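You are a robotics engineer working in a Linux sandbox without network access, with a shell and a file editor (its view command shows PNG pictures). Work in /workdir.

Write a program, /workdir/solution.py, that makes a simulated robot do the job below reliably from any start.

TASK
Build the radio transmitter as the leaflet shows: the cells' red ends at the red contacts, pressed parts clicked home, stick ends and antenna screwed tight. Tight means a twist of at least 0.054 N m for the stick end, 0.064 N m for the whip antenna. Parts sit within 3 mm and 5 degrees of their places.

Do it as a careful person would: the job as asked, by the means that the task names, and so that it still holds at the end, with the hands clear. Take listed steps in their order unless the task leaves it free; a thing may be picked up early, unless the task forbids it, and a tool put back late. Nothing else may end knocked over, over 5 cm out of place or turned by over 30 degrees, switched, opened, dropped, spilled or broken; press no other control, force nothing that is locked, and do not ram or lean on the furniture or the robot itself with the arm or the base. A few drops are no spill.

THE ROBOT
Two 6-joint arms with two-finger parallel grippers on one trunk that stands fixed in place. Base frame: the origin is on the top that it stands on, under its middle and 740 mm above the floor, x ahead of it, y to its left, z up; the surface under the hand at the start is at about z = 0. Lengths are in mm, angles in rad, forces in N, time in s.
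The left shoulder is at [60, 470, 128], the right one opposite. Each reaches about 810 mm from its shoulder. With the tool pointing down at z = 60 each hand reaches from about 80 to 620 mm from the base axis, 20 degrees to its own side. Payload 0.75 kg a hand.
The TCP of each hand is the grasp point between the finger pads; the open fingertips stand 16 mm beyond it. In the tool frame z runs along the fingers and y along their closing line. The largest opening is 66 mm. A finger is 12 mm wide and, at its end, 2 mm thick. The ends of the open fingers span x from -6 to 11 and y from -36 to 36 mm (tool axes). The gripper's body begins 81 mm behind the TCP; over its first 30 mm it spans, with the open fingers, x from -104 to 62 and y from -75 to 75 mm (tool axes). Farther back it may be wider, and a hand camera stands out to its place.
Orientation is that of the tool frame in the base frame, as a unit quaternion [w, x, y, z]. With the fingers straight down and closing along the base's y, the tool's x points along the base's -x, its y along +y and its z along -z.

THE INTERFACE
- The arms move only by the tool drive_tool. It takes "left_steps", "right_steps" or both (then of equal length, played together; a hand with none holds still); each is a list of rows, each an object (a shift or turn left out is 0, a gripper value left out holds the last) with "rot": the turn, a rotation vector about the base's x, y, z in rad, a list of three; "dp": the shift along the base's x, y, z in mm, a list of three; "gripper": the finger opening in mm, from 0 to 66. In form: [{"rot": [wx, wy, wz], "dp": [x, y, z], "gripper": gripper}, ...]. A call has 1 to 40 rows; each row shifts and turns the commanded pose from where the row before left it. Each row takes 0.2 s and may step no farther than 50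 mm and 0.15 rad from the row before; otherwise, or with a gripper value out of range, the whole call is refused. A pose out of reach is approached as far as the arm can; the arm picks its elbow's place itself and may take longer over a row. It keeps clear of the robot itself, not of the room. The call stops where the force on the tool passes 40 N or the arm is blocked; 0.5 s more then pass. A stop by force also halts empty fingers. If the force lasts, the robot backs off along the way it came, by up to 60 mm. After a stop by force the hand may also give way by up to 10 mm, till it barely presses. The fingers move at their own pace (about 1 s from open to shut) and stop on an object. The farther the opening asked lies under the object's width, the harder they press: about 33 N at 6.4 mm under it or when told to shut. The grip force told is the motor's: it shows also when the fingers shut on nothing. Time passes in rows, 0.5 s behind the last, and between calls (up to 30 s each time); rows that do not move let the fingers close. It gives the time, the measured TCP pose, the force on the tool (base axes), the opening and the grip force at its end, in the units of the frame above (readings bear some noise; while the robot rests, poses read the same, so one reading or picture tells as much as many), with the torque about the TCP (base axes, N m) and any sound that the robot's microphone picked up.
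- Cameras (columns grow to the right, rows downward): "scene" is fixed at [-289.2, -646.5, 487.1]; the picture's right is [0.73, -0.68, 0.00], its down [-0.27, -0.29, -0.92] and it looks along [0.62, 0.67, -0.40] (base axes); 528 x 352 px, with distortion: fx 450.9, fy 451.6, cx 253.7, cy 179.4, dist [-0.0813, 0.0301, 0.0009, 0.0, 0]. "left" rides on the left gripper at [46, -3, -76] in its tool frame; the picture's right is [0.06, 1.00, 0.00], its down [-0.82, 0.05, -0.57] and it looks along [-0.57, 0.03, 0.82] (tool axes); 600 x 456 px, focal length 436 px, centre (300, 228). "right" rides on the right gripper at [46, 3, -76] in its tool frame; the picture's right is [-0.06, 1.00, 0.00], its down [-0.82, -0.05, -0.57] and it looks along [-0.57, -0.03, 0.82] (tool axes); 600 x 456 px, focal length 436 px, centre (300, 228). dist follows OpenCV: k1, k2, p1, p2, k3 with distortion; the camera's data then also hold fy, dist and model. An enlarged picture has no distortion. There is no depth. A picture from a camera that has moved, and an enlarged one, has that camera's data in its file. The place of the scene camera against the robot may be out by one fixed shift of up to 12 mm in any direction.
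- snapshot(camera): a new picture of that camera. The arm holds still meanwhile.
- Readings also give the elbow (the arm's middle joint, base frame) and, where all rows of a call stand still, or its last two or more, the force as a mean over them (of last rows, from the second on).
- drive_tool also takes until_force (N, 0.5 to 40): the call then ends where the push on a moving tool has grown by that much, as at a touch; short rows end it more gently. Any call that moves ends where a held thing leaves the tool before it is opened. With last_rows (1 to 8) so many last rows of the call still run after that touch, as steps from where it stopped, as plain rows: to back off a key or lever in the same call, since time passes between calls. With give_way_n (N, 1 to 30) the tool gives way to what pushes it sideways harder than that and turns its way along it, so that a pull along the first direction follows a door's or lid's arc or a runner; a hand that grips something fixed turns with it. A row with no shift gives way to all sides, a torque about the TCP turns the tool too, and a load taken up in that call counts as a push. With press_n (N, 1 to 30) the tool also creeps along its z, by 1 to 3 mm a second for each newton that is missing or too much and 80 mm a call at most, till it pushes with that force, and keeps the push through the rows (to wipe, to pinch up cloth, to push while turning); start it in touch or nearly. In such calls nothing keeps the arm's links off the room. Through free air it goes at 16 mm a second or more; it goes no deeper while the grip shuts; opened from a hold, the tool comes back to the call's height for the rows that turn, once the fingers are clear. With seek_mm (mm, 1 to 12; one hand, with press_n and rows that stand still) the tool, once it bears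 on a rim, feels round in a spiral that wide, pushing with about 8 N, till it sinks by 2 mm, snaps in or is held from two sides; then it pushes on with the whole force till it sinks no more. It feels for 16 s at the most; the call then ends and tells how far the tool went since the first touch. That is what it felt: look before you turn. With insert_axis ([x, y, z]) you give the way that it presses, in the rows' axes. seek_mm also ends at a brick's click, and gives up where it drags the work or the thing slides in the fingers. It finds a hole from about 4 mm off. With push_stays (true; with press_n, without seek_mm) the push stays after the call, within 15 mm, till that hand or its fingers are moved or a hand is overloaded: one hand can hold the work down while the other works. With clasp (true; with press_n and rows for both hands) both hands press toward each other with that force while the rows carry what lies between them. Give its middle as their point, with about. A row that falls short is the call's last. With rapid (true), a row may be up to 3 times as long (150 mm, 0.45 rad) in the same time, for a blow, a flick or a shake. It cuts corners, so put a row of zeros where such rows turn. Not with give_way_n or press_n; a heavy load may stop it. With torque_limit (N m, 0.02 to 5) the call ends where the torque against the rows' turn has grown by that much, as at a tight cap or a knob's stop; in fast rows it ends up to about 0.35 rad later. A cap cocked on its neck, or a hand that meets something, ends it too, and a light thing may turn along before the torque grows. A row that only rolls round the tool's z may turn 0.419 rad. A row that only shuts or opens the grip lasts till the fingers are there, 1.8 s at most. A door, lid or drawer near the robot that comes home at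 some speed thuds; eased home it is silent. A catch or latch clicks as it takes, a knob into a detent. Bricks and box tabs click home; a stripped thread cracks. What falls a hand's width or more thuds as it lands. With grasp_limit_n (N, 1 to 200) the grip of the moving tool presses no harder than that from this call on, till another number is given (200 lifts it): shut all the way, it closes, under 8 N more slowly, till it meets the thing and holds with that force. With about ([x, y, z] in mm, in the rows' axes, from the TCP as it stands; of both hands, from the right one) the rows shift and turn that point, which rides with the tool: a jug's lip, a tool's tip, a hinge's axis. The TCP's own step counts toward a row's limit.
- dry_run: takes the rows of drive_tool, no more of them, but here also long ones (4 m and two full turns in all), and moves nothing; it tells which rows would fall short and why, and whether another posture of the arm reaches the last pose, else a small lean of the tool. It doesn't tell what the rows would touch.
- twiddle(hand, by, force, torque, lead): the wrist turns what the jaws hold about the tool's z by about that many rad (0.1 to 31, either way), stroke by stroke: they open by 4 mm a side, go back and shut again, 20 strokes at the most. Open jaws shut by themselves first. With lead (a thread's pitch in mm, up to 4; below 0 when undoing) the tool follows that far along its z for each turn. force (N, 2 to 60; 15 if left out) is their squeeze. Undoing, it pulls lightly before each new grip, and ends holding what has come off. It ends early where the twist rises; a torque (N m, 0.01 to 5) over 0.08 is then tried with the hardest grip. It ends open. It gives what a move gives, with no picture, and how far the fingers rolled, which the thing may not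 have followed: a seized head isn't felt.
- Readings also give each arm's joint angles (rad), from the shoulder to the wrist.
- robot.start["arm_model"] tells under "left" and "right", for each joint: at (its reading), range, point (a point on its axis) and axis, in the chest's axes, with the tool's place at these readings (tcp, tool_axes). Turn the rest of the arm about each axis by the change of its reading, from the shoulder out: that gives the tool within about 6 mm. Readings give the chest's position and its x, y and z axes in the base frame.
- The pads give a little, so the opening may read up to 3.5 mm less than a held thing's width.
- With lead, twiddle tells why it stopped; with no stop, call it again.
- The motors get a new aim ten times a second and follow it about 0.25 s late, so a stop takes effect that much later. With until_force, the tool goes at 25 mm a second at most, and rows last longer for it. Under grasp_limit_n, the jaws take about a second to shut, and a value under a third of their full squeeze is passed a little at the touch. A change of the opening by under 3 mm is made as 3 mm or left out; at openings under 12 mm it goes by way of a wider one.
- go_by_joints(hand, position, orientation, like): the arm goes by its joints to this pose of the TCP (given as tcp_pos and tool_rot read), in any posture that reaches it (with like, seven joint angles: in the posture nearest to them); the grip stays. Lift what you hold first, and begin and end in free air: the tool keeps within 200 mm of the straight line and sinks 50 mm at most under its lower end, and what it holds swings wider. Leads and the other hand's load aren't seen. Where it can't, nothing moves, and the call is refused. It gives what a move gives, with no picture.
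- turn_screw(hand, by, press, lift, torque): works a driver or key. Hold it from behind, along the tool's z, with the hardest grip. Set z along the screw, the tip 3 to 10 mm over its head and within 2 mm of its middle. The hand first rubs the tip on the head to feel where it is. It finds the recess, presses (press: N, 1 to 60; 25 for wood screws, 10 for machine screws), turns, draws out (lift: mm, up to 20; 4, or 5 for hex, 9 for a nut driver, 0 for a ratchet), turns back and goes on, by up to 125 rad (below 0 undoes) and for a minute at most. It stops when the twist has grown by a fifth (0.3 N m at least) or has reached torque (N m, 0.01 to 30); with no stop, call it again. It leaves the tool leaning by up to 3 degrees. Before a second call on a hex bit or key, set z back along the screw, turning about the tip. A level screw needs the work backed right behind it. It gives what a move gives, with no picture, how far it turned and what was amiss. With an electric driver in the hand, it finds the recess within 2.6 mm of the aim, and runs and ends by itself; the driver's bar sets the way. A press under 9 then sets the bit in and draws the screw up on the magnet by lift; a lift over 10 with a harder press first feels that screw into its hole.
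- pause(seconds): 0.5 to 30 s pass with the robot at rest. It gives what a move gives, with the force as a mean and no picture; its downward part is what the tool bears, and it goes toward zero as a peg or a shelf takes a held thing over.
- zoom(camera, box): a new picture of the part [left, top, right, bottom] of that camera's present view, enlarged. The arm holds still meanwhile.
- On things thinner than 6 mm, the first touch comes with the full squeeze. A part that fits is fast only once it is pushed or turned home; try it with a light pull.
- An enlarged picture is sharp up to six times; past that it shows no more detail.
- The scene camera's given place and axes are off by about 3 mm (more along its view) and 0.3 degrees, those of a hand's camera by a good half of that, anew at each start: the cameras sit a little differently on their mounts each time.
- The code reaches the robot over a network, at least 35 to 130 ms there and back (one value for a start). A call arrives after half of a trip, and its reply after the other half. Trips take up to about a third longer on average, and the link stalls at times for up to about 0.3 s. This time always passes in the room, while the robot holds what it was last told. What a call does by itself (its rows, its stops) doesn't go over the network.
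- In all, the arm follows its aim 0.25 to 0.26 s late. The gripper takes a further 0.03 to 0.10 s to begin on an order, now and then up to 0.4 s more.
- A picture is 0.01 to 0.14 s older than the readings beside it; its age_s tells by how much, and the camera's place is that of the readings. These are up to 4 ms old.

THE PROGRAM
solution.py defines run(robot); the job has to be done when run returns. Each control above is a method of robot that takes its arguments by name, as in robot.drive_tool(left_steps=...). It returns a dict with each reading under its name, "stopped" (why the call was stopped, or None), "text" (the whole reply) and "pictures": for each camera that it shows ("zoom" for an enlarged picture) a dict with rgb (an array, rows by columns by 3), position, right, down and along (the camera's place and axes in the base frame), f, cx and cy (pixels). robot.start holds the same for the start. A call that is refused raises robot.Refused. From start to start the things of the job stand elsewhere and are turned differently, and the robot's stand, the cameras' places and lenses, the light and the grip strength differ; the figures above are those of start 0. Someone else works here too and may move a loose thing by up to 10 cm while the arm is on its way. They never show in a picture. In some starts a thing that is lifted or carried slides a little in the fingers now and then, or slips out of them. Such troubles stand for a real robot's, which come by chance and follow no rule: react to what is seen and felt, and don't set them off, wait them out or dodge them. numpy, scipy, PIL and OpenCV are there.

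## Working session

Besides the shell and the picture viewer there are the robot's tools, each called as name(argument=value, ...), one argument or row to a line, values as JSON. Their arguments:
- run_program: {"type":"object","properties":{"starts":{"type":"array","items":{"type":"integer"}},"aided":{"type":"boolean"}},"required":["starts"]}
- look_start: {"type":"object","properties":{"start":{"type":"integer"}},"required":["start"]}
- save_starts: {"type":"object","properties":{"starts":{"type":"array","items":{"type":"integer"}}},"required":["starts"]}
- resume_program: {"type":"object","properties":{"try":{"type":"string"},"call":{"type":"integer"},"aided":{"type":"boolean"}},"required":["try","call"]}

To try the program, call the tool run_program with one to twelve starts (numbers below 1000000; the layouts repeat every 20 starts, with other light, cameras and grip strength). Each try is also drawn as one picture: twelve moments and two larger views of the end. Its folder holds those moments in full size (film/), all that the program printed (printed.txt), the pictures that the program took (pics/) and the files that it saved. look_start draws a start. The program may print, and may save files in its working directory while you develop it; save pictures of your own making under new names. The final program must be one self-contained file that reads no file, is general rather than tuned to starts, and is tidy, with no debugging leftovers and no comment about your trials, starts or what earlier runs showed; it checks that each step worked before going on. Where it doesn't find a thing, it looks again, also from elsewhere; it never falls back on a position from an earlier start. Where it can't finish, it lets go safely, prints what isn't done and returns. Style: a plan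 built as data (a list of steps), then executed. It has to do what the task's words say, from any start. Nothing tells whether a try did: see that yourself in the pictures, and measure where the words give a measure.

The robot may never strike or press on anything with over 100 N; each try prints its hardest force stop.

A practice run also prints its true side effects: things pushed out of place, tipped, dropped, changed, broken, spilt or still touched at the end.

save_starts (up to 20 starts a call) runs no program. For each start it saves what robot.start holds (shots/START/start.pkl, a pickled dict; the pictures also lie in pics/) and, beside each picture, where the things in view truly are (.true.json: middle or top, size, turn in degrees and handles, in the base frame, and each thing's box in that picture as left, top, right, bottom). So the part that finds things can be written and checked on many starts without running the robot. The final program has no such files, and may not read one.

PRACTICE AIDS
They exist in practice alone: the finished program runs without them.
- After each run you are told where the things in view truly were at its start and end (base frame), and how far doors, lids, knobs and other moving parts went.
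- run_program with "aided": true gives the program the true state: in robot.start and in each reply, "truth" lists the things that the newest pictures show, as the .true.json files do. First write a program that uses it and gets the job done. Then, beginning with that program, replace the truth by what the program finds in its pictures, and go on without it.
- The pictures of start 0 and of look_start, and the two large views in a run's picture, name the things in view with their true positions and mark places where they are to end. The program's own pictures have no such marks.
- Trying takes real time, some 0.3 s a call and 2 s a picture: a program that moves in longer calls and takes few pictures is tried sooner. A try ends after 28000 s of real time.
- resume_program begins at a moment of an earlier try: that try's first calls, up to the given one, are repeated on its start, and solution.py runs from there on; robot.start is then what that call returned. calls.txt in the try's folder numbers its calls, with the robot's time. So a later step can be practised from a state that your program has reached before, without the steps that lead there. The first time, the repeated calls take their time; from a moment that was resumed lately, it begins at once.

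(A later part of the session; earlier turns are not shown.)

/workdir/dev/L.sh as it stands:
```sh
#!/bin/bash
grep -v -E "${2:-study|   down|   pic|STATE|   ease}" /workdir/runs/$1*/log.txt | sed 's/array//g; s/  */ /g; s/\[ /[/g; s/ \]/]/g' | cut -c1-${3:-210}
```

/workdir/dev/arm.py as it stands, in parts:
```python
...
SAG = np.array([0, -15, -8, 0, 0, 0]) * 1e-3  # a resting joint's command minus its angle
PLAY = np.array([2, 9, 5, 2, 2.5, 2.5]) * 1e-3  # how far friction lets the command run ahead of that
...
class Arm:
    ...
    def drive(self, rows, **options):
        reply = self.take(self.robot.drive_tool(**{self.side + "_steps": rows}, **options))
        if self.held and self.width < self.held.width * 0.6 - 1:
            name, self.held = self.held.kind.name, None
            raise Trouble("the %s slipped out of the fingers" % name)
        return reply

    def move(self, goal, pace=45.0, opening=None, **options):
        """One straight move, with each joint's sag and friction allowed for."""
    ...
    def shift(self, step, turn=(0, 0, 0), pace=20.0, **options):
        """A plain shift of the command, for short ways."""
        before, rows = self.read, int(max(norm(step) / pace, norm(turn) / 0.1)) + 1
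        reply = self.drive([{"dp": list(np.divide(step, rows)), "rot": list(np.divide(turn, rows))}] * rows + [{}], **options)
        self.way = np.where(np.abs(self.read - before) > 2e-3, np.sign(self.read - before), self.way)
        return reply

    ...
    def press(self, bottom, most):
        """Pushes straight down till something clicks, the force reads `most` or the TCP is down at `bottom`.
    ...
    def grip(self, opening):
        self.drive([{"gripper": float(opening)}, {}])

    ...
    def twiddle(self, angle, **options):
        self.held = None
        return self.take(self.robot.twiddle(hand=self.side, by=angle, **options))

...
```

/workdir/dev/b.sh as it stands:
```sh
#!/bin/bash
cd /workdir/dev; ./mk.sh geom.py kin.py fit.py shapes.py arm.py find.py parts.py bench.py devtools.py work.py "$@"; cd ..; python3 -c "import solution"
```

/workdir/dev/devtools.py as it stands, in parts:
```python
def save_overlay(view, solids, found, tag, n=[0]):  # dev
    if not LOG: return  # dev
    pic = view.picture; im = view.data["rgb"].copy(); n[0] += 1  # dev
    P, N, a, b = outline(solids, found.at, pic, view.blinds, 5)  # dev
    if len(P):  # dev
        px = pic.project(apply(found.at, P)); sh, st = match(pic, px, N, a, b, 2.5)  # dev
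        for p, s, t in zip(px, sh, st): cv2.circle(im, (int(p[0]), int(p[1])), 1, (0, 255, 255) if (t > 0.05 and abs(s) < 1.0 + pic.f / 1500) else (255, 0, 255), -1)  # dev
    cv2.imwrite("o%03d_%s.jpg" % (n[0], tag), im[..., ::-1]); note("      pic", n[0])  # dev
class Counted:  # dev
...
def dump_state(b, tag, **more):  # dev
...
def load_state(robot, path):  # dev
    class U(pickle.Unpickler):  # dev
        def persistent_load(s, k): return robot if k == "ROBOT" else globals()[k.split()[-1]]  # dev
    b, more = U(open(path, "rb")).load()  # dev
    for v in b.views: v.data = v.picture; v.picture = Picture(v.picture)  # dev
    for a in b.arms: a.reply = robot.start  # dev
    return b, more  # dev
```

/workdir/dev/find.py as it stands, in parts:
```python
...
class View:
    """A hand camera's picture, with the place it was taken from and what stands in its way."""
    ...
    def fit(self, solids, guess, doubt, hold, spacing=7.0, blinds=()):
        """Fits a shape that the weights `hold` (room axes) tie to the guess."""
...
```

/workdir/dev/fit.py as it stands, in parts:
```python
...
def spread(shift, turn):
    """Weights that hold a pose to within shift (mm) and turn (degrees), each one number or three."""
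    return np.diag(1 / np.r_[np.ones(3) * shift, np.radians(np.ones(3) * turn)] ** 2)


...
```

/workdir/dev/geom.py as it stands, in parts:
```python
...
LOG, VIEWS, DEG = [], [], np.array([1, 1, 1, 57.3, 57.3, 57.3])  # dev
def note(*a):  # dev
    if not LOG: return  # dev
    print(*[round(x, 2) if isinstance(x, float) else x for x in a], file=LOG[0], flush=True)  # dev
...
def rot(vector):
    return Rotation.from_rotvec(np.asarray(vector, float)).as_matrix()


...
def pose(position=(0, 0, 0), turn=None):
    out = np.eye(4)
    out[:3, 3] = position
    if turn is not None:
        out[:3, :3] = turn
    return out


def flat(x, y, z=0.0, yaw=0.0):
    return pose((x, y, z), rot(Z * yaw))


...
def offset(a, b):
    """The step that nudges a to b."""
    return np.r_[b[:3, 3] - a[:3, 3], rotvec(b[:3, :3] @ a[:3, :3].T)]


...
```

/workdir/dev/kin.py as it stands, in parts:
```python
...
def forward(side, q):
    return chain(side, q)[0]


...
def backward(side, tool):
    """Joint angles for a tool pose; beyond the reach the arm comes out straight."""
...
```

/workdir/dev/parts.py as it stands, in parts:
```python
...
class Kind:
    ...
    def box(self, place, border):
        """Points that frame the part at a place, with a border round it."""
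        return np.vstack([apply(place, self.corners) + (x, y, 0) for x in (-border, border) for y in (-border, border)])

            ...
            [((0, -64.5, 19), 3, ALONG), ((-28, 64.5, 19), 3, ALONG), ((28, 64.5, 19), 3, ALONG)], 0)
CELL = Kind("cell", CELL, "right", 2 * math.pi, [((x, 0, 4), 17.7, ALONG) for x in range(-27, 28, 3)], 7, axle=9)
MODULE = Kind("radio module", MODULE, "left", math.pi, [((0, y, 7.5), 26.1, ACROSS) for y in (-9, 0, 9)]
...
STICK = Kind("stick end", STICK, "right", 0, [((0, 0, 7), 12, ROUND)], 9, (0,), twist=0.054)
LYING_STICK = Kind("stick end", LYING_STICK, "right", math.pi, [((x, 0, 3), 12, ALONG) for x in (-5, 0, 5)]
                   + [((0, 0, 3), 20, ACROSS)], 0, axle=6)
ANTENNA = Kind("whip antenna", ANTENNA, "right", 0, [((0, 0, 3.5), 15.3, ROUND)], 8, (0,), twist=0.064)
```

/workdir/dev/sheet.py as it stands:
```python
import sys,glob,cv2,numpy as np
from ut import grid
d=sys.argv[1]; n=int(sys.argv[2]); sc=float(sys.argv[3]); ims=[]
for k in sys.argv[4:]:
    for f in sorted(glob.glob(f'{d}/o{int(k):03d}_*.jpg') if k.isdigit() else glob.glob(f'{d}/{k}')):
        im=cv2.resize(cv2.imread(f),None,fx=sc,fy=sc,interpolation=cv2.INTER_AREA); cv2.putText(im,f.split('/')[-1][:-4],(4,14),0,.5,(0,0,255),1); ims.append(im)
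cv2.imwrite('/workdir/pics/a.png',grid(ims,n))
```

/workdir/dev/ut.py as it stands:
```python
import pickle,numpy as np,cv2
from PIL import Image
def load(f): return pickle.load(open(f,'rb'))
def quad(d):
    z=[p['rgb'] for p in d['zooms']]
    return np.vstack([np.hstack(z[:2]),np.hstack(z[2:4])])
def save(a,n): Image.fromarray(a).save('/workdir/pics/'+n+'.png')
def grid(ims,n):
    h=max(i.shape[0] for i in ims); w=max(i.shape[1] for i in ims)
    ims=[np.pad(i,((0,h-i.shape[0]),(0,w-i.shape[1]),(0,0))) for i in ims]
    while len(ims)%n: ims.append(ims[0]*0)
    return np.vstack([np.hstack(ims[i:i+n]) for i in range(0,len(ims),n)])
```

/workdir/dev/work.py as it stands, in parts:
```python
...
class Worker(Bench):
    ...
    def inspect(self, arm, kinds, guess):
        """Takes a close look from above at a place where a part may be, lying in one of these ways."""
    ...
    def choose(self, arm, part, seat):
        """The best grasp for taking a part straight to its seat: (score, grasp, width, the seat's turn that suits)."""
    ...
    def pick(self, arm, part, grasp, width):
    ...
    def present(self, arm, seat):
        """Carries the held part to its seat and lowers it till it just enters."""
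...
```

```bash
cd /workdir; dev/L.sh 023 "study|   down|   pic|   press" | tail -120
```

```text
choose -0.45 17.7 [3. 0. 20.] [-1. 0. 0.] [1. 0. 0.] pick alone -0.49
hover [1.2 7.] 1.0 145 [-0.23 -0.28 1.03 -0.06 -0.05 -0.1] [172.36 -307.39 -0.71] [0.01 -0.06 -81.81]
gripped 16.6 17.7 [-1.3 -2.1 6.3]
in hand 0.86 104 [1.01 -0.41 -0.74 -0.37 -1.79 0.28] [4.71 -0.49 19.66] 16.6
sight 0.87 309 [-0.07 0.36 -0.28 0.07 -0.09 -0.05]
sight 0.83 293 [0.01 -0.37 -0.06 -0.02 0.05 -0.02]
goal [291.17 -59.08 29.36]
pressed -6.94 [0.71 0.18 -7.02 0.09 0.31 -0.5] [-2.3 -2.9 14.2] 13.8
set 0.75 [0.16 -0.07 0.01 -0.01 0.1 -0.19] 0.36 [0.33 -0.54 0.17 0.1 0.05 -1.6] [('round cell', [169.0, -178.0, 9.0], 76.0, [-3.0, 21.0]), ('round cell', [288.0, -70.0, 25.0], 88.0, [7.0, 42.0])]
===== cell 149.65
STATE 1 call 131
inspect cell [175.9 -177.14 3.] [0.98 0.93 0.07 0.11 0.98 0.94] 107 [173.66 -174.06 -1.99] [-0.05 0.02 76.79]
choose 0.34 17.7 [3. 0. 20.] [-1. 0. 0.] [1. 0. 0.] pick alone 0.28
hover [7. 7.] 1.0 147 [0.39 0.34 0.7 0.12 -0.03 -0.11] [174.04 -173.71 -1.29] [0.06 -0.07 76.68]
gripped 16.6 17.7 [-0.1 1.2 4.8]
in hand 0.99 123 [0.79 -0.27 -1.92 -0.48 -0.24 0.47] [4.36 -0.27 18.12] 16.6
sight 0.75 250 [0.16 -0.02 -0.05 -0.02 -0.06 -0.05]
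sight 0.74 253 [0.02 -0.13 0.38 0.01 0.07 0.04]
goal [293.76 23.67 28.28]
 SAID right heard: snap
pressed 0.45 [0.65 -0.1 0.45 0.11 -0.14 -0.39] [-4.9 -9.7 5.6] 16.6
set 0.8 [0.03 0.57 -0.14 -0.07 0.18 0.19] 0.64 [-0.97 -0.07 0.31 0.07 -0.17 -0.8] [('round cell', [292.0, 15.0, 19.0], 88.0, [7.0, 31.0]), ('round cell', [289.0, -69.0, 25.0], 88.0, [7.0, 42.0])]
===== radio module 185.58
STATE 2 call 167
case? left 0.48 0.79 327 [260.32 -18.57 -0.08] 89.04
inspect radio module [228.39 198.39 3.] [0.96 0.93 0.24 0.21 0.98 0.94] 101 [227.66 198.84 2.69] [-0. 0. 121.52]
choose 0.35 26.1 [0. -3. 23.5] [-0. 1. 0.] [1. 0. 0.] pick alone 0.35
hover [7. 4.32] 1.0 194 [0.82 0.64 1.06 0.02 0.07 0.01] [228.48 199.48 3.75] [0.08 0.02 121.52]
gripped 24.8 26.1 [-1.7 1.5 4.3]
in hand 0.73 162 [-1.04 -0.7 -1.21 0.02 -0.15 -0.04] [1.67 -0.56 22.14] 24.8
sight 0.74 403 [-0.27 -0.18 -0.85 0.03 -0.11 0.06]
sight 0.9 405 [0.09 -0.2 0.17 -0.07 -0.04 0.04]
goal [245.81 -18.03 27.83]
 SAID left heard: snap
pressed -1.1 [0.52 -0.1 -1.04 0.22 0.26 0.12] [-2.8 5.9 2.5] 24.8
set 0.79 [-0.15 0.15 -0.09 0.02 0.2 -0.04] 0.93 [-0.07 -0.36 -1.08 0.35 0.29 0.04] [('radio module', [236.0, -25.0, 15.0], 88.0, [6.0, 24.0])]
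===== red gimbal 242.57
STATE 3 call 216
case? right 0.48 0.75 308 [255.28 -21.31 0.55] 88.78
inspect red gimbal [401.64 -189.88 3.] [0.89 0.83 0.13 0.09 0.49 0.45] 237 [400.78 -191.62 4.77] [-0.03 0.14 0.57]
choose -0.14 45.8 [-3. -0. 27.] [1. 0. 0.] [1. 0. 0.] pick alone -0.17
hover [7. 1.2] 0.75 310 [-0.94 0.09 -0.11 -0.09 -0.46 0.] [399.84 -191.53 4.66] [-0.12 -0.32 0.57]
gripped 44.9 45.8 [-0.5 -0.9 4.1]
in hand 0.73 365 [0.57 -0.59 -0.38 0.3 0.17 0.21] [3.51 -0.57 25.3] 44.9
sight 0.56 166 [-0.83 -0.25 -0.49 0.09 0.09 -0.17]
sight 0.62 215 [0.32 0.06 0.03 0.03 0.08 -0.08]
goal [233.96 -74.33 31.87]
pressed -0.68 [-0.01 0.22 -0.68 0.55 -0.04 0.03] [-1.6 -1.4 5.5] 44.9
set 0.51 [-0.37 -0.06 -0.5 0.09 0.08 0.04] 0.78 [-0.1 -0.37 -0.68 0.12 -0.36 -0.14] [('red gimbal', [231.0, -75.0, 28.0], -2.0, [6.0, 50.0])]
===== blue gimbal 298.6
STATE 4 call 261
inspect blue gimbal [326.45 -320.42 3.] [0.87 0.82 0.2 0.15 0.87 0.82] 239 [324.76 -322.43 4.43] [0.02 0.06 50.98]
choose 0.33 45.8 [-0. 6.87 25.76] [0. -0.97 0.25] [-1. 0. 0.] pick alone 0.33
hover [7. 7.] 0.81 320 [-0.4 0.32 0.03 -0.04 -0.14 -0.] [324.36 -322.11 4.45] [-0.08 -0.05 50.97]
gripped 44.9 45.8 [-1.4 -1.6 3.6]
in hand 0.64 339 [0.44 -0.3 -0.81 -0.34 0.44 0.43] [0.32 -0.43 24.99] 44.9
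sight 0.71 230 [0.95 0.22 0.26 -0.05 -0.11 0.15]
sight 0.82 340 [-0.32 0.25 0.12 -0.02 -0.13 0.09]
goal [242.47 29.58 30.77]
pressed -0.06 [0.06 -0.14 -0.15 0.04 0.52 0.06] [3.4 4.2 7.3] 44.9
set 0.84 [-0.24 0.68 -0.3 -0.03 -0.05 -0.27] 0.64 [-0.43 0.23 -0.65 0.29 -0.07 -0.13] [('blue gimbal', [234.0, 25.0, 28.0], -2.0, [6.0, 50.0])]
===== face plate 345.51
STATE 5 call 304
case? left 0.46 0.67 309 [260.11 -18.38 -0.26] 88.83
inspect face plate [303.03 307.7 11.] [0.96 0.91 0.43 0.36 0.96 0.91] 341 [303.41 308.58 13.6] [-0.17 0.1 -72.81]
choose 0.34 24 [0. 0. 22.] [-0. 1. 0.] [1. 0. 0.] pick alone 0.34
hover [7. 7.] 0.88 218 [0.36 0.75 -0.67 0.07 0.17 0.04] [303.77 309.33 12.93] [-0.22 0.3 -72.77]
gripped 23.1 24 [-2.2 0.9 4.4]
in hand 0.78 200 [0.89 -0.67 -1.19 0.13 -0.17 0.1] [0.81 -0.58 21.02] 23.1
sight 0.8 182 [-0.19 0.06 -0.79 0.07 -0.01 0.42]
sight 0.76 187 [0.02 -0.14 -0.11 -0.01 0.06 0.03]
goal [260.81 -17.91 49.86]
 SAID left heard: snap, snap
 SAID left stopped in row 3 (left hand): the force on the tool passed its limit at 40 N (the readings are from after the stop); the commanded pose is now the mea
pressed -1.63 [-0.44 0.97 -1.63 0.07 -0.53 -0.27] [-1.5 2.4 -1.7] 23.3
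set 0.81 [-0.06 0.81 0.01 0.03 0.04 -0.53] 0.74 [-0.09 0.17 0.69 -0.23 0.08 -0.07] [('face plate', [252.0, -25.0, 36.0], 87.0, [26.0, 46.0])]
===== screen 416.13
STATE 6 call 355
inspect screen [182.01 319.75 3.] [0.99 0.94 0.25 0.21 0.99 0.94] 193 [181.46 318.42 5.16] [0. 0.04 107.2]
choose 0.43 58 [0. -3. 21.5] [-0. 1. 0.] [1. 0. 0.] pick alone 0.36
hover [4. 4.] 0.99 285 [0.71 0.79 -0.5 -0.05 0.28 0.04] [182.17 319.21 4.66] [0.23 0.27 107.23]
gripped 56.8 58 [2.9 -1.3 4.9]
in hand 0.86 331 [-0.25 -0.51 -1.04 0.07 2.83 -0.01] [3.24 -0.64 20.91] 56.8
sight 1.0 143 [-0.12 -0.4 0.69 -0.04 -0.04 -0.13]
sight 0.97 120 [0.07 0.03 -0.03 -0. 0.01 0.01]
goal [298.12 -18.5 53.63]
 SAID left heard: snap
pressed -1.13 [0.32 -0.11 -0.96 0.22 0.17 -0.23] [1.7 -4.1 1.] 56.8
set 0.97 [0.05 -0.01 -0.02 -0.01 0.01 0.08] 0.78 [0.14 -0.07 -0.53 1.91 -0.71 -0.04] [('screen', [288.0, -26.0, 39.0], -93.0, [33.0, 45.0])]
===== trim knob 471.9
STATE 7 call 400
case? right 0.64 0.89 187 [255. -20. 0.58] 88.42
inspect trim knob [244.86 -255.16 3.] [0.85 0.8 0.85 0.8] 151 [244.12 -255.84 4.51] [-0.02 0.02 3.03]
choose 0.36 17 [4.85 -4.85 18.76] [-0.69 0.69 0.25] [-0. -1. 0.] pick alone 0.36
hover [6.98 7.] 0.74 175 [-0.07 -0.2 0.27 -0.31 -0.09 0.36] [244.05 -256.04 4.78] [-0.33 -0.06 3.39]
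gripped 15.6 17 [1.7 1.1 5.8]
in hand 0.6 165 [0.77 -0.58 -0.78 0.38 0.06 0.15] [2.97 -0.59 19.11] 15.6
sight 0.83 141 [-0.64 -0.09 -0.3 -0.01 0.04 -0.01]
sight 0.8 127 [0.51 -0.1 0.07 -0.02 0.03 -0.08]
goal [204.28 -97.73 53.26]
 SAID right heard: snap
pressed -0.49 [-0.37 0.11 -0.47 -0.38 0.13 -0.05] [-1.9 -3.9 2.3] 15.6
set 0.32 [0.21 -0.08 0.12 0. 0.02 0.04] 0.75 [-1.19 1.58 -0.92 -0.56 0.43 -0.08] [('trim knob', [194.0, -97.0, 43.0], 169.0, [35.0, 50.0]), ('trim knob', [432.0, -356.0, 13.0], -27.0, [6.0, 21.0])]
===== trim knob 523.72
STATE 8 call 446
inspect trim knob [440.8 -350.07 3.] [0.79 0.73 0.79 0.71] 133 [439.73 -349.86 4.76] [-0.01 -0.01 -0.96]
choose -0.75 17 [-2.12 2.12 20.] [0.71 -0.71 0.] [1. 0. 0.] pick alone -0.63
hover [3.77 1.2] 0.78 171 [-0.16 0.64 0.48 0.06 -0.09 -3.19] [439.57 -349.22 5.24] [0.06 -0.1 -4.15]
gripped 15.0 17 [2.3 1.4 9.3]
in hand 0.79 156 [-0.28 -0.48 0.52 -0.2 0.27 0.13] [3.33 -0.53 22.6] 14.8
sight 0.76 150 [-1.48 -0.86 -0.88 -0.05 -0.01 0.04]
sight 0.72 158 [-0.19 -0.49 -0.38 0.01 0.02 -0.33]
goal [200.06 51.63 56.82]
 SAID right heard: snap
pressed 0.41 [-0.72 1.12 0.27 -0.7 0.31 -0.25] [-1.3 -5.2 4.7] 14.8
set 0.59 [-0.06 -0.11 -0.02 0. 0.02 0.19] 0.8 [-0.35 0.88 0.1 0.51 0.07 -0.07] [('trim knob', [193.0, -98.0, 43.0], 169.0, [35.0, 50.0]), ('trim knob', [200.0, 50.0, 43.0], 64.0, [35.0, 50.0])]
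===== stick end 570.48
STATE 9 call 489
STATE sticks call 502
584.58
```

```bash
cd /workdir; dev/L.sh 023 "study|   pic" | awk '/=====/{n++} n==1||n==2' | grep -v "^case"; dev/L.sh 023 "study|   pic|   down" | awk '/=====/{n++} n==6||n==7||n==8' | grep -E "====|press|SAID"; ls runs/023_start0/ | head -30 | tr '\n' ' '
```

```text
===== cell 107.88
STATE 0 call 88
inspect cell [174.4 -306.14 3.] [0.97 0.93 0.02 0.1 0.97 0.92] 101 [172.59 -307.11 -1.74] [0.03 0.02 -81.71]
choose -0.45 17.7 [3. 0. 20.] [-1. 0. 0.] [1. 0. 0.] pick alone -0.49
hover [1.2 7.] 1.0 145 [-0.23 -0.28 1.03 -0.06 -0.05 -0.1] [172.36 -307.39 -0.71] [0.01 -0.06 -81.81]
 down 22 [0.16 0.63 0.79 -0.19 0.01 0.1] [0.8 1.8 2.4]
 down 13 [0.05 0.03 1.26 -0.02 -0.19 0.06] [0.3 -0.2 3.1]
 down 7 [0.51 0.79 -0.21 0.02 -0.21 -0.04] [0.2 0.4 4.]
 down 3 [0.3 -0.07 0.49 -0.06 -0.26 -0.02] [0.3 0.9 3.8]
 down 0 [0.07 -0.66 0.39 -0.07 -0.24 -0.07] [-0.8 -0.5 2.9]
gripped 16.6 17.7 [-1.3 -2.1 6.3]
in hand 0.86 104 [1.01 -0.41 -0.74 -0.37 -1.79 0.28] [4.71 -0.49 19.66] 16.6
sight 0.87 309 [-0.07 0.36 -0.28 0.07 -0.09 -0.05]
 down 29 [1.31 -2.98 -2.92 0.17 0.53 -0.55] [-2.4 -7.3 0.1]
 down 22 [-1.14 -1.08 -0.52 -0.18 0.7 -0.46] [-3.1 -7. 0.8]
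 down 16 [-0.58 0.27 0.39 -0.16 0.7 -0.56] [-2.7 -5.8 0.9]
 down 12 [0.08 1.52 2.68 0.1 0.56 -0.55] [-2.3 -4.2 4.8]
sight 0.83 293 [0.01 -0.37 -0.06 -0.02 0.05 -0.02]
 down 10.5 [-0.24 1.08 1.29 0.17 0.38 -0.34] [0.1 0.4 5.7]
 down 9.6 [0.47 0.04 -0.03 0.27 0.32 -0.35] [0.4 0.3 3.9]
 down 6.5 [0.72 -0.36 1.44 0.34 0.26 -0.39] [-0.5 -2. 6.7]
 down 4.5 [0.44 -0.5 1.79 0.35 0.27 -0.37] [-2.6 -6. 11.2]
goal [291.17 -59.08 29.36]
 press 1.16 [291.75 -59.41 35.31] [-1.24 0.11 0.] [-3.4 -5.9 11.] 16.6
 press 2.45 [291.83 -59.42 34.33] [-1.36 0.06 0.] [-5.3 -9.7 11.5] 16.6
 press 4.53 [291.83 -59.42 34.33] [-1.36 0.06 0.] [-2.3 -4.3 16.7] 16.6
 press 7.03 [291.91 -59.43 34.34] [-1.36 0.05 0.] [-2.9 -5.3 17.9] 16.6
 press 9.53 [291.91 -59.43 34.34] [-1.36 0.05 0.] [-2.3 -3.6 20.9] 16.6
 press 11.74 [291.91 -59.26 34.04] [-1.23 0.09 0.] [-4.4 -7. 22.1] 16.6
 press 13.28 [292.05 -59.01 33.2] [-1.15 -0.05 0.] [-4.5 -7.9 21.] 16.6
 press 14.31 [292.29 -59.08 32.09] [-1.27 0. 0.] [-4.4 -6.2 22.8] 16.6
 press 13.87 [292.17 -58.81 29.67] [-1.31 0.04 0.] [-0.6 -1.7 22.9] 16.6
 press 15.3 [292.15 -58.74 29.6] [-1.31 0.04 0.] [-2.4 -7.1 24.5] 16.6
 press 17.55 [292.2 -58.67 29.39] [-1.27 0.01 0.] [-2. -4.8 26.1] 16.6
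 press 12.99 [291.98 -58.97 22.42] [-1.55 0.18 0.] [-0.3 -0.5 24.6] 13.8
pressed -6.94 [0.71 0.18 -7.02 0.09 0.31 -0.5] [-2.3 -2.9 14.2] 13.8
set 0.75 [0.16 -0.07 0.01 -0.01 0.1 -0.19] 0.36 [0.33 -0.54 0.17 0.1 0.05 -1.6] [('round cell', [169.0, -178.0, 9.0], 76.0, [-3.0, 21.0]), ('round cell', [288.0, -70.0, 25.0], 88.0, [7.0, 42.0])]
===== cell 149.65
STATE 1 call 131
inspect cell [175.9 -177.14 3.] [0.98 0.93 0.07 0.11 0.98 0.94] 107 [173.66 -174.06 -1.99] [-0.05 0.02 76.79]
choose 0.34 17.7 [3. 0. 20.] [-1. 0. 0.] [1. 0. 0.] pick alone 0.28
hover [7. 7.] 1.0 147 [0.39 0.34 0.7 0.12 -0.03 -0.11] [174.04 -173.71 -1.29] [0.06 -0.07 76.68]
 down 22 [1.11 0.78 0.49 0.18 -0.13 0.24] [0.1 -0.1 2.7]
 down 13 [0.88 0.06 -0.03 0.21 -0.14 0.17] [0. 1.8 3.]
 down 7 [-0.32 -1.03 -0.83 0.09 -0.06 -0.02] [0.1 -0.1 2.8]
 down 3 [0.09 -0.33 -0.38 0.07 -0.07 -0.03] [0. -0.4 3.]
 down 0 [-0.4 0.65 0.04 0.08 -0.06 -0.13] [0. -0.5 1.9]
gripped 16.6 17.7 [-0.1 1.2 4.8]
in hand 0.99 123 [0.79 -0.27 -1.92 -0.48 -0.24 0.47] [4.36 -0.27 18.12] 16.6
sight 0.75 250 [0.16 -0.02 -0.05 -0.02 -0.06 -0.05]
 down 29 [2. 0. 1.2 0.44 0.09 -0.14] [0.6 1. 2.7]
 down 22 [1.28 -1.41 -0.13 0.43 0.1 -0.13] [0.4 0.7 2.8]
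 down 16 [0.08 -0.96 0.5 0.42 0.11 -0.11] [0.8 0.5 2.5]
 down 12 [0.25 -0.34 1.5 0.45 0.1 -0.21] [-1. -2.7 5.1]
sight 0.74 253 [0.02 -0.13 0.38 0.01 0.07 0.04]
 down 10.5 [0.38 -0.3 -0.41 0.3 -0.02 -0.21] [0. 0.6 2.3]
 down 9.6 [-0.27 -0.33 -1. 0.17 0.02 -0.2] [-0.7 -2.8 0.7]
 down 6.5 [0.09 -0.25 0.83 0.16 0.01 -0.22] [-0.6 -3.1 3.6]
 down 4.5 [0.58 -0.31 1.72 0.18 -0.06 -0.23] [-3.1 -6.8 6.5]
goal [293.76 23.67 28.28]
 press 1.09 [294.22 23.51 34.08] [-0.14 -0.42 0.] [-5.5 -13. 6.8] 16.6
 press 1.5 [294.51 23.44 32.27] [-0.07 -0.57 0.] [0.8 -0.4 9.2] 16.6
 press 2.2 [294.4 23.58 31.29] [0.02 -0.61 0.] [0.1 -1.7 8.8] 16.6
 press 3.02 [294.51 23.34 30.2] [0.03 -0.62 0.] [-1.7 -2.9 9.6] 16.6
 SAID right heard: snap
 press 3.49 [294.41 23.57 28.73] [-0.03 -0.59 0.] [-5.1 -11.4 8.6] 16.6
pressed 0.45 [0.65 -0.1 0.45 0.11 -0.14 -0.39] [-4.9 -9.7 5.6] 16.6
set 0.8 [0.03 0.57 -0.14 -0.07 0.18 0.19] 0.64 [-0.97 -0.07 0.31 0.07 -0.17 -0.8] [('round cell', [292.0, 15.0, 19.0], 88.0, [7.0, 31.0]), ('round cell', [289.0, -69.0, 25.0], 88.0, [7.0, 42.0])]
===== face plate 345.51
 press 1.45 [261.43 -19.22 58.15] [-1.15 -0.38 0.] [2.5 -6.1 14.5] 23.1
 press 3.83 [261.42 -19.15 58.06] [-1.33 -0.45 0.] [2.5 -6.5 15.5] 23.1
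 press 6.28 [261.45 -19.22 58.04] [-1.36 -0.47 0.] [1.8 -2.2 15.7] 23.1
 press 8.68 [261.36 -19.22 57.95] [-1.35 -0.46 0.] [0.9 -1.9 16.1] 23.1
 press 11.09 [261.27 -19.04 57.89] [-1.37 -0.36 0.] [-1.2 2.5 14.5] 23.1
 press 13.4 [261.23 -19.14 57.73] [-1.32 -0.34 0.] [0.8 -2. 20.7] 23.1
 press 15.91 [261.18 -19.04 57.8] [-1.36 -0.36 0.] [4.1 -6.7 23.7] 23.1
 press 18.35 [261.25 -19.04 57.75] [-1.43 -0.49 0.] [-1. 2.7 22.7] 23.1
 press 20.87 [261.13 -18.92 57.78] [-1.38 -0.47 0.] [-1.8 1.9 22.9] 23.1
 press 23.44 [261.33 -19.18 57.85] [-1.47 -0.51 0.] [3.2 -6.7 30.7] 23.1
 press 25.98 [261.29 -19.06 57.89] [-1.42 -0.49 0.] [0.4 0.3 27.9] 23.1
 press 28.39 [261.28 -19.05 57.8] [-1.41 -0.48 0.] [0.8 -1.6 30.9] 23.1
 press 30.72 [261.22 -19.04 57.67] [-1.38 -0.47 0.] [0.6 -2.1 32.5] 23.1
 press 33.2 [261.18 -18.98 57.7] [-1.03 -0.52 0.] [-3.9 8.3 28.4] 23.1
 SAID left heard: snap, snap
 SAID left stopped in row 3 (left hand): the force on the tool passed its limit at 40 N (the readings are from after the stop); the commanded pose is now the mea
pressed -1.63 [-0.44 0.97 -1.63 0.07 -0.53 -0.27] [-1.5 2.4 -1.7] 23.3
===== screen 416.13
 press 0.18 [298.34 -18.85 55.54] [0.79 -2.44 0.] [2.2 -5.5 1.8] 56.8
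 press 0.68 [298.25 -18.97 54.43] [0.69 -2.48 0.] [5.4 -10.4 5.8] 56.8
 press 2.2 [298.37 -19.16 54.13] [0.49 -2.56 0.] [3.9 -9.3 8.1] 56.8
 press 4.74 [298.26 -18.76 54.34] [0.46 -2.58 0.] [-1.6 2.3 3.3] 56.8
 press 7.07 [298.29 -18.76 54.16] [0.4 -2.61 0.] [3.4 -9.5 8.6] 56.8
 press 9.13 [298.13 -18.44 53.8] [0.45 -2.59 0.] [4.4 -10.4 9.6] 56.8
 press 11.43 [298.14 -18.4 53.75] [0.45 -2.71 0.] [2.9 -6.3 10.1] 56.8
 press 13.83 [298.13 -18.39 53.67] [0.46 -2.71 0.] [1.6 -3.5 10.2] 56.8
 press 16.3 [298.15 -18.4 53.67] [0.58 -2.66 0.] [-2.8 4.8 8.] 56.8
 press 18.47 [298.14 -18.4 53.35] [0.55 -2.67 0.] [3.9 -8. 16.1] 56.8
 press 20.88 [298.09 -18.31 53.39] [0.42 -2.73 0.] [-1.1 1.9 14.3] 56.8
 press 23.38 [298.09 -18.27 53.39] [0.6 -2.65 0.] [-2. 4. 15.2] 56.8
 press 25.59 [298.56 -18.05 53.09] [0.53 -2.68 0.] [3.8 -8.8 19.2] 56.8
 SAID left heard: snap
 press 27.38 [298.37 -18.72 52.5] [0.38 -2.75 0.] [3.6 -9.7 20.2] 56.8
pressed -1.13 [0.32 -0.11 -0.96 0.22 0.17 -0.23] [1.7 -4.1 1.] 56.8
===== trim knob 471.9
 press 0.0 [204.35 -97.69 59.23] [10.33 9.57 0.] [0.2 0.9 3.4] 15.6
 press 0.0 [204.31 -97.41 57.54] [10.25 9.58 0.] [0.1 -0.5 2.8] 15.6
 press 0.0 [204.23 -97.3 55.57] [10.22 9.55 0.] [0.3 -1.3 3.6] 15.6
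 press 0.94 [204.23 -97.27 55.01] [10.28 9.6 0.] [1. -0.7 2.9] 15.6
 press 2.04 [204.19 -97.51 53.99] [10.27 9.56 0.] [0.7 1.6 6.8] 15.6
 press 3.97 [204.15 -97.22 53.9] [10.34 9.52 0.] [0.8 0.7 11.4] 15.6
 press 6.43 [204.15 -97.22 53.9] [10.34 9.52 0.] [1. -0.6 12.3] 15.6
 press 8.94 [204.15 -97.15 53.92] [10.35 9.52 0.] [0. 0. 15.8] 15.6
 SAID right heard: snap
 press 10.3 [203.97 -97.75 52.77] [10.14 9.53 0.] [0. 1.8 16.6] 15.6
pressed -0.49 [-0.37 0.11 -0.47 -0.38 0.13 -0.05] [-1.9 -3.9 2.3] 15.6
calls.txt film film.png log.txt o001_hover.jpg o002_inspect.jpg o003_hover.jpg o004_hand.jpg o005_case.jpg o006_case.jpg o007_set.jpg o008_inspect.jpg o009_hover.jpg o010_hand.jpg o011_case.jpg o012_case.jpg o013_set.jpg o014_inspect.jpg o015_hover.jpg o016_hand.jpg o017_case.jpg o018_case.jpg o019_set.jpg o020_inspect.jpg o021_hover.jpg o022_hand.jpg o023_case.jpg o024_case.jpg o025_set.jpg o026_inspect.jpg 
```

```bash
cd /workdir/dev; sed -i 's/for x in range(-27, 28, 3)\], 7, axle=9)/for x in range(-27, 28, 3)], 16, axle=9)/' parts.py
cat > e8.py <<'E'
def tr(robot,name): return [{k:v for k,v in x.items() if k not in('box','name','size')} for x in robot.last.get('truth',[]) if name in x['name']]
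def run(robot):
    robot=Counted(robot); LOG.append(open('log.txt','w')); t=time.time()
    try:
        b,more=load_state(robot,'/workdir/runs/023_start0/state_sticks.pkl'); arm=b.right
        for kind,seat,guess in((STICK,flat(-50,20,42.1),flat(331,-179,6)),(ANTENNA,flat(0,54,35.1),flat(401,-338,6))):
            part=b.inspect(arm,[kind,LYING_STICK] if kind is STICK else [kind],guess)
            score,grasp,width,seat=b.choose(arm,part,seat); b.pick(arm,part,grasp,width)
            goal=b.present(arm,seat); note('goal',goal[:3,3])
            h=arm.press(goal[2,3]-3,9); note('pressed',h-goal[2,3],offset(goal,arm.tool)*DEG,arm.force,arm.width); dump_state(b,kind.name[:4],goal=goal)
            for k in range(4):
                r=arm.twiddle(12,force=15,torque=kind.twist*1.3,lead=.7); note('tw',offset(goal,arm.tool)*DEG,arm.force,arm.width,r['stopped'],[k for k in r if k[:4] not in('left','righ')])
                if r['stopped']: break
            arm.shift(70*Z,pace=10); v=View(arm,kind.box(b.case@seat,25)); f=v.fit(kind.solids,b.case@seat,2,spread(2,2),5); save_overlay(v,kind.solids,f,'set'); note(tr(robot,kind.name))
    except Exception: note(traceback.format_exc())
E
./b.sh e8.py
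```

```text
(no output)
```

resume_program(
  try="023_start0",
  call=502,
  aided=true,
)

```text
start 0: the program ran to its end; ended at 1115 s after 78 calls; force stops 1, the hardest at 40 N; side effects: kr whip is still touched; picture: runs/024_start0/film.png
truly, at the start (base frame, mm): transmitter case middle [273.0, 32.0, 22.0], turned 84.0 degrees; red gimbal middle [395.0, -198.0, 28.0], turned -90.0 degrees; blue gimbal middle [318.0, -327.0, 28.0], turned 140.0 degrees; face plate middle [303.0, 302.0, 19.0], turned -74.0 degrees; screen middle [181.0, 314.0, 12.0], turned -74.0 degrees; radio module middle [225.0, 193.0, 14.0], turned 120.0 degrees; stick end middle [325.0, -185.0, 16.0], turned -90.0 degrees; trim knob middle [238.0, -260.0, 13.0], turned 175.0 degrees; round cell middle [169.0, -178.0, 9.0], turned 76.0 degrees; stick end middle [341.0, -229.0, 12.0], turned -171.0 degrees; trim knob middle [433.0, -356.0, 13.0], turned -27.0 degrees; round cell middle [166.0, -311.0, 9.0], turned -83.0 degrees; whip antenna middle [395.0, -344.0, 40.0], turned -90.0 degrees; transmitter leaflet middle [562.0, -17.0, 133.0], turned -90.0 degrees; gimbal tray middle [325.0, -263.0, 8.0], turned -90.0 degrees; face plate tray middle [268.0, 292.0, 7.0], turned -74.0 degrees
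truly, at the end (base frame, mm): transmitter case middle [227.0, -19.0, 57.0], turned 89.0 degrees; red gimbal middle [209.0, -69.0, 68.0], turned -1.0 degrees; blue gimbal middle [210.0, 31.0, 68.0], turned -1.0 degrees; face plate middle [230.0, -19.0, 72.0], turned 89.0 degrees; screen middle [266.0, -20.0, 67.0], turned -91.0 degrees; stick end middle [214.0, -69.0, 91.0], turned -104.0 degrees; trim knob middle [178.0, -93.0, 89.0], turned 170.0 degrees; trim knob middle [179.0, 55.0, 89.0], turned 67.0 degrees; whip antenna middle [185.0, -19.0, 118.0], turned -28.0 degrees; face plate tray middle [268.0, 292.0, 7.0], turned -74.0 degrees; gimbal tray middle [320.0, -268.0, 8.0], turned -90.0 degrees; transmitter leaflet middle [562.0, -17.0, 133.0], turned -90.0 degrees
```

```bash
cd /workdir; dev/L.sh 024 "study|   pic" 400 | tail -120
```

```text
inspect stick end [331. -179. 6.] [0.37 0.38 0.95 0.9 0.09 0.06] 128 [330.5 -180. 4.72] [0.01 0.08 0.62]
choose 0.38 12 [1. 0. 23.] [-1. 0. 0.] [-0.38 -0.92 0.] pick alone 0.34
hover [7. 7.] 0.74 165 [-0.39 -0.04 0.41 0.19 0. 0.57] [330.11 -180.05 5.13] [0.2 0.08 1.19]
 down 22 [-0.24 -0.27 -0.36 -0.13 -0.13 -0.4] [0.4 0.5 3.6]
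 down 13 [0.52 0.55 -0.35 -0.09 -0.17 -0.4] [-0.2 1.2 2.9]
 down 7 [-0.41 -0.3 0.01 -0.11 -0.15 -0.39] [0. 1.7 3.6]
 down 3 [0.09 0.08 0.18 -0.12 -0.14 -0.4] [0.3 -0.1 2.8]
 down 0 [0.23 0.17 -0.4 -0.09 -0.17 -0.41] [0.6 0.1 3.2]
gripped 11.2 12 [0.7 1.3 4.4]
in hand 0.59 78 [-1. -0.45 0.09 0.23 -0.76 0.01] [0.3 -0.42 22.68] 11.2
sight 0.8 242 [0.24 0.17 0.73 -0.02 0. 0.04]
 down 31 [-0.14 -0.12 -0.71 -0.34 -0.02 0.06] [1.4 1.6 2.2]
 down 24 [0.51 0.12 1.11 -0.13 -0.1 0.09] [0.2 0.4 2.7]
 down 18 [0.21 -0.33 -0.35 -0.17 -0.08 0.09] [-1. 0.8 2.4]
 down 14 [0.28 -0.6 0.17 -0.14 -0.11 0.07] [-0.4 0.4 3.6]
sight 0.69 192 [-0.54 -0.01 0.26 0.01 0.03 0.14]
 down 12.5 [0.55 -0.53 -0.13 -0.15 -0.13 0.01] [0.2 0.8 3.7]
 down 11.6 [0.6 -0.16 -0.27 -0.12 -0.04 -0.29] [0.2 -0.1 2.7]
 down 10.8 [-0.08 0.23 -0.89 -0.17 -0.02 -0.24] [0.4 1. 3.1]
 down 8.5 [-0.04 0.29 0.54 -0.09 -0.06 -0.24] [0.2 0.9 3.2]
 down 6.5 [0.01 0.53 0.28 -0.06 -0.07 -0.24] [0.1 0.7 3.2]
goal [232.48 -70.8 65.07]
 press 0.0 [232.11 -70.91 69.44] [0.23 0.55 0.] [1.3 2.1 4.] 11.2
 press 0.34 [232.25 -71.24 68.28] [0.17 0.56 0.] [0.2 0.4 3.] 11.2
 press 1.1 [232.12 -71.45 67.32] [0.17 0.56 0.] [-0.6 0.2 2.8] 11.2
 press 1.74 [232.26 -71.64 66.01] [0.23 0.52 0.] [1.1 1.7 3.3] 11.2
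 press 3.43 [232.29 -71.47 65.88] [0.22 0.53 0.] [-2.5 -4.8 5.7] 11.2
 press 5.72 [232.31 -71.42 65.74] [0.19 0.54 0.] [-1.3 -3.7 9.1] 11.2
pressed 0.66 [-0.08 -0.56 0.75 -0.1 0.06 -0.34] [0.5 -1.7 5.1] 11.2
STATE stic call 34
 SAID right fingers rolled: 9.425
 SAID right strokes: 8
tw [0.12 0.63 3.07 -1.72 0.41 -57.23] [0. -0.4 0.6] 19.9 None ['stopped', 'text', 'time', 'chest position', 'chest axes', 'stops so far', 'fingers rolled', 'strokes', 'truth', 'pictures']
 SAID right fingers rolled: 4.136
 SAID right strokes: 4
tw [-0.36 0.08 -10.11 -1.05 0.9 -3.06] [-1.3 -2.6 3.7] 65.3 None ['stopped', 'text', 'time', 'chest position', 'chest axes', 'stops so far', 'fingers rolled', 'strokes', 'truth', 'pictures']
 SAID right fingers rolled: 5.672
 SAID right strokes: 7
 SAID right stopped: the twist at the wrist rose to the torque asked for
tw [-0.07 4.42 -10.66 1.64 1.48 105.99] [1.4 2.3 0.2] 66.0 the twist at the wrist rose to the torque asked for ['stopped', 'text', 'time', 'chest position', 'chest axes', 'stops so far', 'fingers rolled', 'strokes', 'truth', 'pictures']
[{'centre': [228.0, -78.0, 52.0], 'yaw': -105.0, 'tilt': 0, 'foot_top_z': [42.0, 62.0]}, {'centre': [336.0, -231.0, 11.0], 'yaw': 153.0, 'tilt': 90, 'foot_top_z': [3.0, 19.0]}]
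inspect whip antenna [401. -338. 6.] [0.97 0.86 0. -0. 0.95 0.71] 47 [400.01 -340.26 1.8] [0.16 -0.03 -5.37]
choose 0.14 15.3 [-1. -0. 19.5] [1. 0. 0.] [-0.38 -0.92 0.] pick alone 0.21
hover [7. 7.] 0.84 114 [-0.2 0.06 2.43 -0.1 -0.23 -2.75] [399.81 -340.2 4.23] [0.08 -0.27 -8.11]
 down 22 [-0.05 0.28 0.05 0.23 0.42 0.08] [0.5 0.8 3.4]
 down 13 [0.1 0.02 0.34 0.21 0.41 0.04] [0.9 1.2 3.8]
 down 7 [0.14 -0.36 -0.24 0.16 0.48 0.] [0.8 1. 3.7]
 down 3 [0.4 -0.58 -0.54 0.15 0.36 -0.2] [0.8 -0.2 2.8]
 down 0 [-0.08 -0.34 0.47 0.14 0.33 -0.41] [0.7 -0.1 3.2]
gripped 13.5 15.3 [0.6 0.9 6.2]
in hand 0.87 103 [0.92 -0.29 -0.58 -0.41 1.31 -0.02] [2.07 -0.27 19.39] 13.5
sight 0.3 83 [-0.93 -1.08 0.46 0.01 0.05 -0.21]
 down 30 [0.27 0.29 -2.77 -0.32 0.3 -0.59] [1.2 3.2 1.2]
 down 23 [-0.12 -0.48 0.2 -0.17 0.25 -0.61] [0.4 3.6 1.9]
 down 17 [0.1 -0.05 3.03 0.19 0.12 -0.65] [0.2 1.3 2.8]
 down 13 [-0.13 -0.72 0.92 0.27 0.09 -0.68] [0. 0.5 2.5]
sight 0.33 80 [-0.25 -0.13 -0.16 -0.03 -0. -0.05]
 down 11.5 [0.12 -0.79 -0.94 0. 0.18 -0.11] [-1.3 -2.9 2.]
 down 10.6 [0.02 -0.94 -2.03 -0.21 0.25 -0.11] [-1.8 -6.5 -0.1]
 down 9.8 [0.1 -0.87 -1.22 -0.19 0.25 -0.11] [-2.7 -6.5 -0.8]
 down 9.2 [0.68 0.58 1.4 -0.06 0.2 -0.11] [-3.9 -7.5 -1.]
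 down 8.7 [0.52 0.72 1.26 -0.12 0.23 -0.1] [-2.4 -4.3 1.4]
 down 7.5 [0.62 1.99 1.67 0.16 0.11 -0.16] [0.6 -1.9 2.9]
 down 5.5 [0.14 0.55 -0.02 0.11 0.12 -0.18] [1.5 2. 5.3]
goal [196.53 -20.7 55.2]
 press 0.8 [196.34 -20.44 59.98] [1.12 1.62 0.] [1. 0.9 6.1] 13.5
 press 0.0 [195.55 -21.31 56.71] [1.18 1.57 0.] [-0.1 -0.6 7.3] 13.5
 press 1.5 [195.55 -21.31 56.71] [1.18 1.57 0.] [0. 0.4 8.5] 13.5
 press 4.02 [195.59 -21.28 56.73] [1.35 1.47 0.] [-1.3 -3.5 7.5] 13.5
 press 6.52 [195.59 -21.28 56.73] [1.35 1.47 0.] [0.4 0.7 12.5] 13.5
pressed 1.53 [-0.95 -0.57 1.53 0.31 0.03 -0.18] [1.2 3. 8.1] 13.5
STATE whip call 74
 SAID right fingers rolled: 5.428
 SAID right strokes: 6
tw [-21.36 0.8 5.4 4.74 -0.03 104.24] [-0.7 2.9 1.8] 63.6 None ['stopped', 'text', 'time', 'chest position', 'chest axes', 'stops so far', 'fingers rolled', 'strokes', 'truth', 'pictures']
 SAID right fingers rolled: 0.0
 SAID right strokes: 0
 SAID right stopped: the grip shut on nothing
tw [-11.99 -0.82 6.31 -3.89 3.03 -75.58] [0.3 2.3 5.] 7.5 the grip shut on nothing ['stopped', 'text', 'time', 'chest position', 'chest axes', 'stops so far', 'fingers rolled', 'strokes', 'truth', 'pictures']
[{'centre': [185.0, -19.0, 118.0], 'yaw': -28.0, 'tilt': 12, 'foot_top_z': [82.0, 154.0]}]
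```

```bash
cd /workdir; ls runs/024_start0 runs/024_start0/film; tail -50 runs/024_start0/calls.txt | tr '\n' ';'; cat runs/024_start0/printed.txt | head; cd dev; python3 sheet.py ../runs/024_start0 4 0.6 1 2 3 4 5 6 7 8 9 10 11 12
```

```text
runs/024_start0:
calls.txt
film
film.png
log.txt
o001_inspect.jpg
o002_hover.jpg
o003_hand.jpg
o004_case.jpg
o005_case.jpg
o006_set.jpg
o007_inspect.jpg
o008_hover.jpg
o009_hand.jpg
o010_case.jpg
o011_case.jpg
o012_set.jpg
pics
printed.txt
solution.py
state_stic.pkl
state_whip.pkl

runs/024_start0/film:
00_0s.png
01_39s.png
02_78s.png
03_104s.png
04_151s.png
05_214s.png
06_295s.png
07_412s.png
08_570s.png
09_666s.png
10_866s.png
11_1115s.png
531 714.9 s drive_tool;532 716.1 s drive_tool;533 717.3 s drive_tool;534 718.5 s drive_tool;535 719.7 s drive_tool;536 720.9 s drive_tool;537 783.0 s twiddle;538 866.2 s twiddle;539 969.7 s twiddle;540 972.1 s drive_tool;541 972.2 s zoom;542 974.7 s drive_tool;543 974.8 s zoom;544 977.9 s drive_tool;545 979.1 s drive_tool;546 979.2 s zoom;547 980.2 s drive_tool;548 981.2 s drive_tool;549 982.2 s drive_tool;550 983.2 s drive_tool;551 984.3 s drive_tool;552 985.7 s drive_tool;553 987.3 s drive_tool;554 988.7 s drive_tool;555 991.3 s drive_tool;556 992.3 s drive_tool;557 992.4 s zoom;558 992.5 s snapshot;559 993.7 s drive_tool;560 994.6 s drive_tool;561 995.7 s drive_tool;562 996.7 s drive_tool;563 996.8 s snapshot;564 997.9 s drive_tool;565 998.9 s drive_tool;566 1000.0 s drive_tool;567 1001.0 s drive_tool;568 1002.0 s drive_tool;569 1003.0 s drive_tool;570 1004.0 s drive_tool;571 1005.2 s drive_tool;572 1006.4 s drive_tool;573 1007.6 s drive_tool;574 1008.8 s drive_tool;575 1010.0 s drive_tool;576 1011.2 s drive_tool;577 1079.2 s twiddle;578 1112.3 s twiddle;579 1114.7 s drive_tool;580 1114.8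 s zoom;
```

View /workdir/pics/a.png

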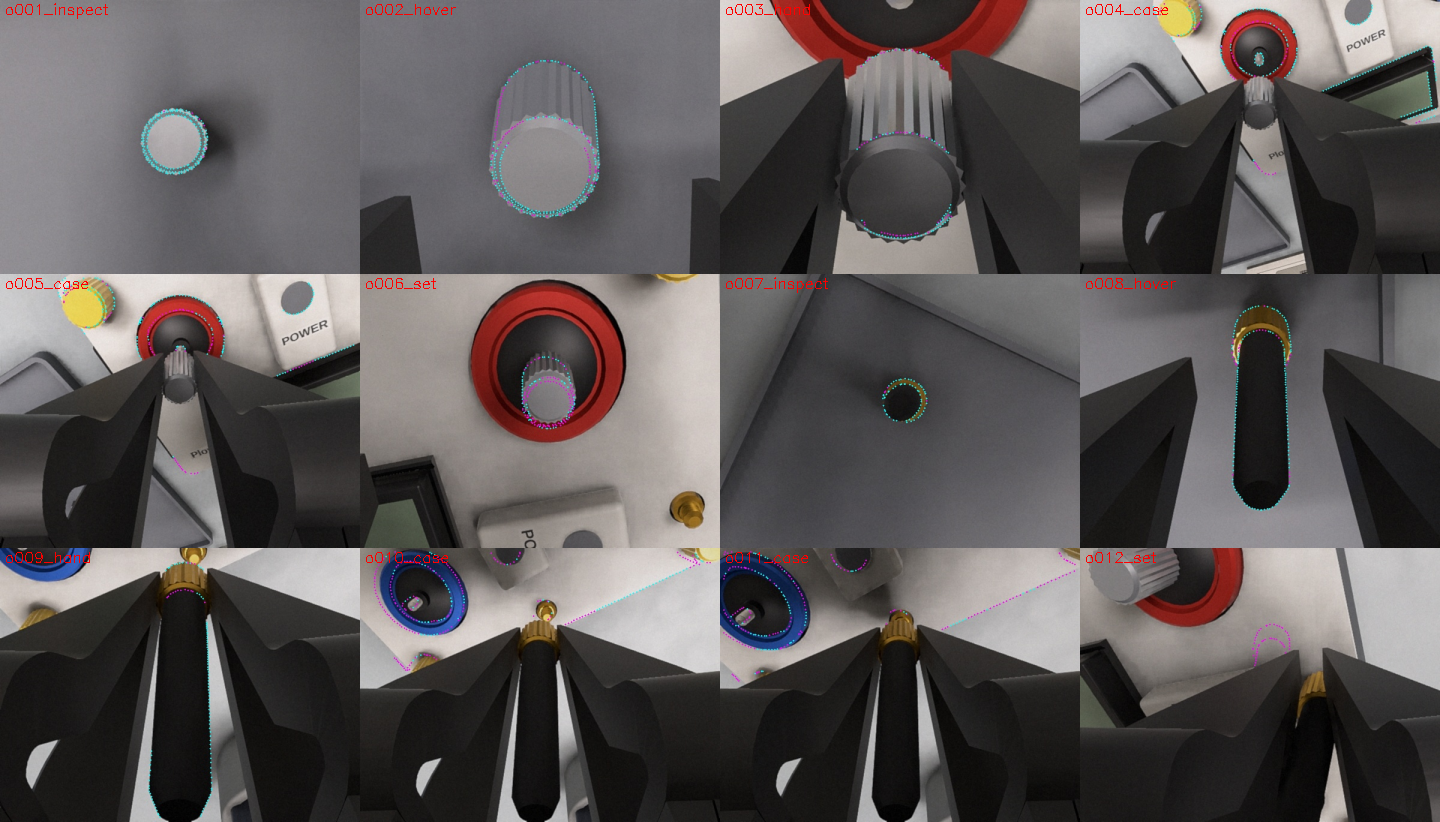

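```bash
cd /workdir/dev; cat > e9.py <<'E'
def tr(robot,name):
    robot.snapshot(camera='right'); return [(x['name'][:5],x['centre'],x['yaw'],x['tilt']) for x in robot.last.get('truth',[]) if name in x['name'] or 'case' in x['name']]
def run(robot):
    robot=Counted(robot); LOG.append(open('log.txt','w')); t=time.time()
    try:
        b,more=load_state(robot,'/workdir/runs/024_start0/state_stic.pkl'); arm=b.right; goal=more['goal']; arm.held=None
        note(robot.start['text']); note(tr(robot,'stick'))
        for stroke in range(5):
            arm.grip(20); q=arm.read+arm.bias; t0=forward('right',q); arm.move(pose(goal[:3,3],goal[:3,:3]@rot(Z*0))@pose(turn=rot(Z*(-2.2-backward('right',goal)[5]))))
            note('back',offset(goal,arm.tool)[:3],arm.read,tr(robot,'stick'))
            arm.drive([{'gripper':0.0},{},{}],grasp_limit_n=15); note('shut',arm.width,arm.reply['right_finger_force'],arm.reply['right_torque'])
            for k in range(11):
                z=forward('right',arm.read+SAG+PLAY*arm.way)[:3,2]
                r=arm.drive([{'rot':list(z*.1)}]*4+[{}]*3); note('  ',arm.read[5],offset(goal,arm.tool)[:3],arm.force,r['right_torque'],arm.width,tr(robot,'stick') if k%2==0 else '')
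                if abs(r['right_torque'][2])>.2: return
    except Exception: note(traceback.format_exc())
E
./b.sh e9.py
```

```text
(no output)
```

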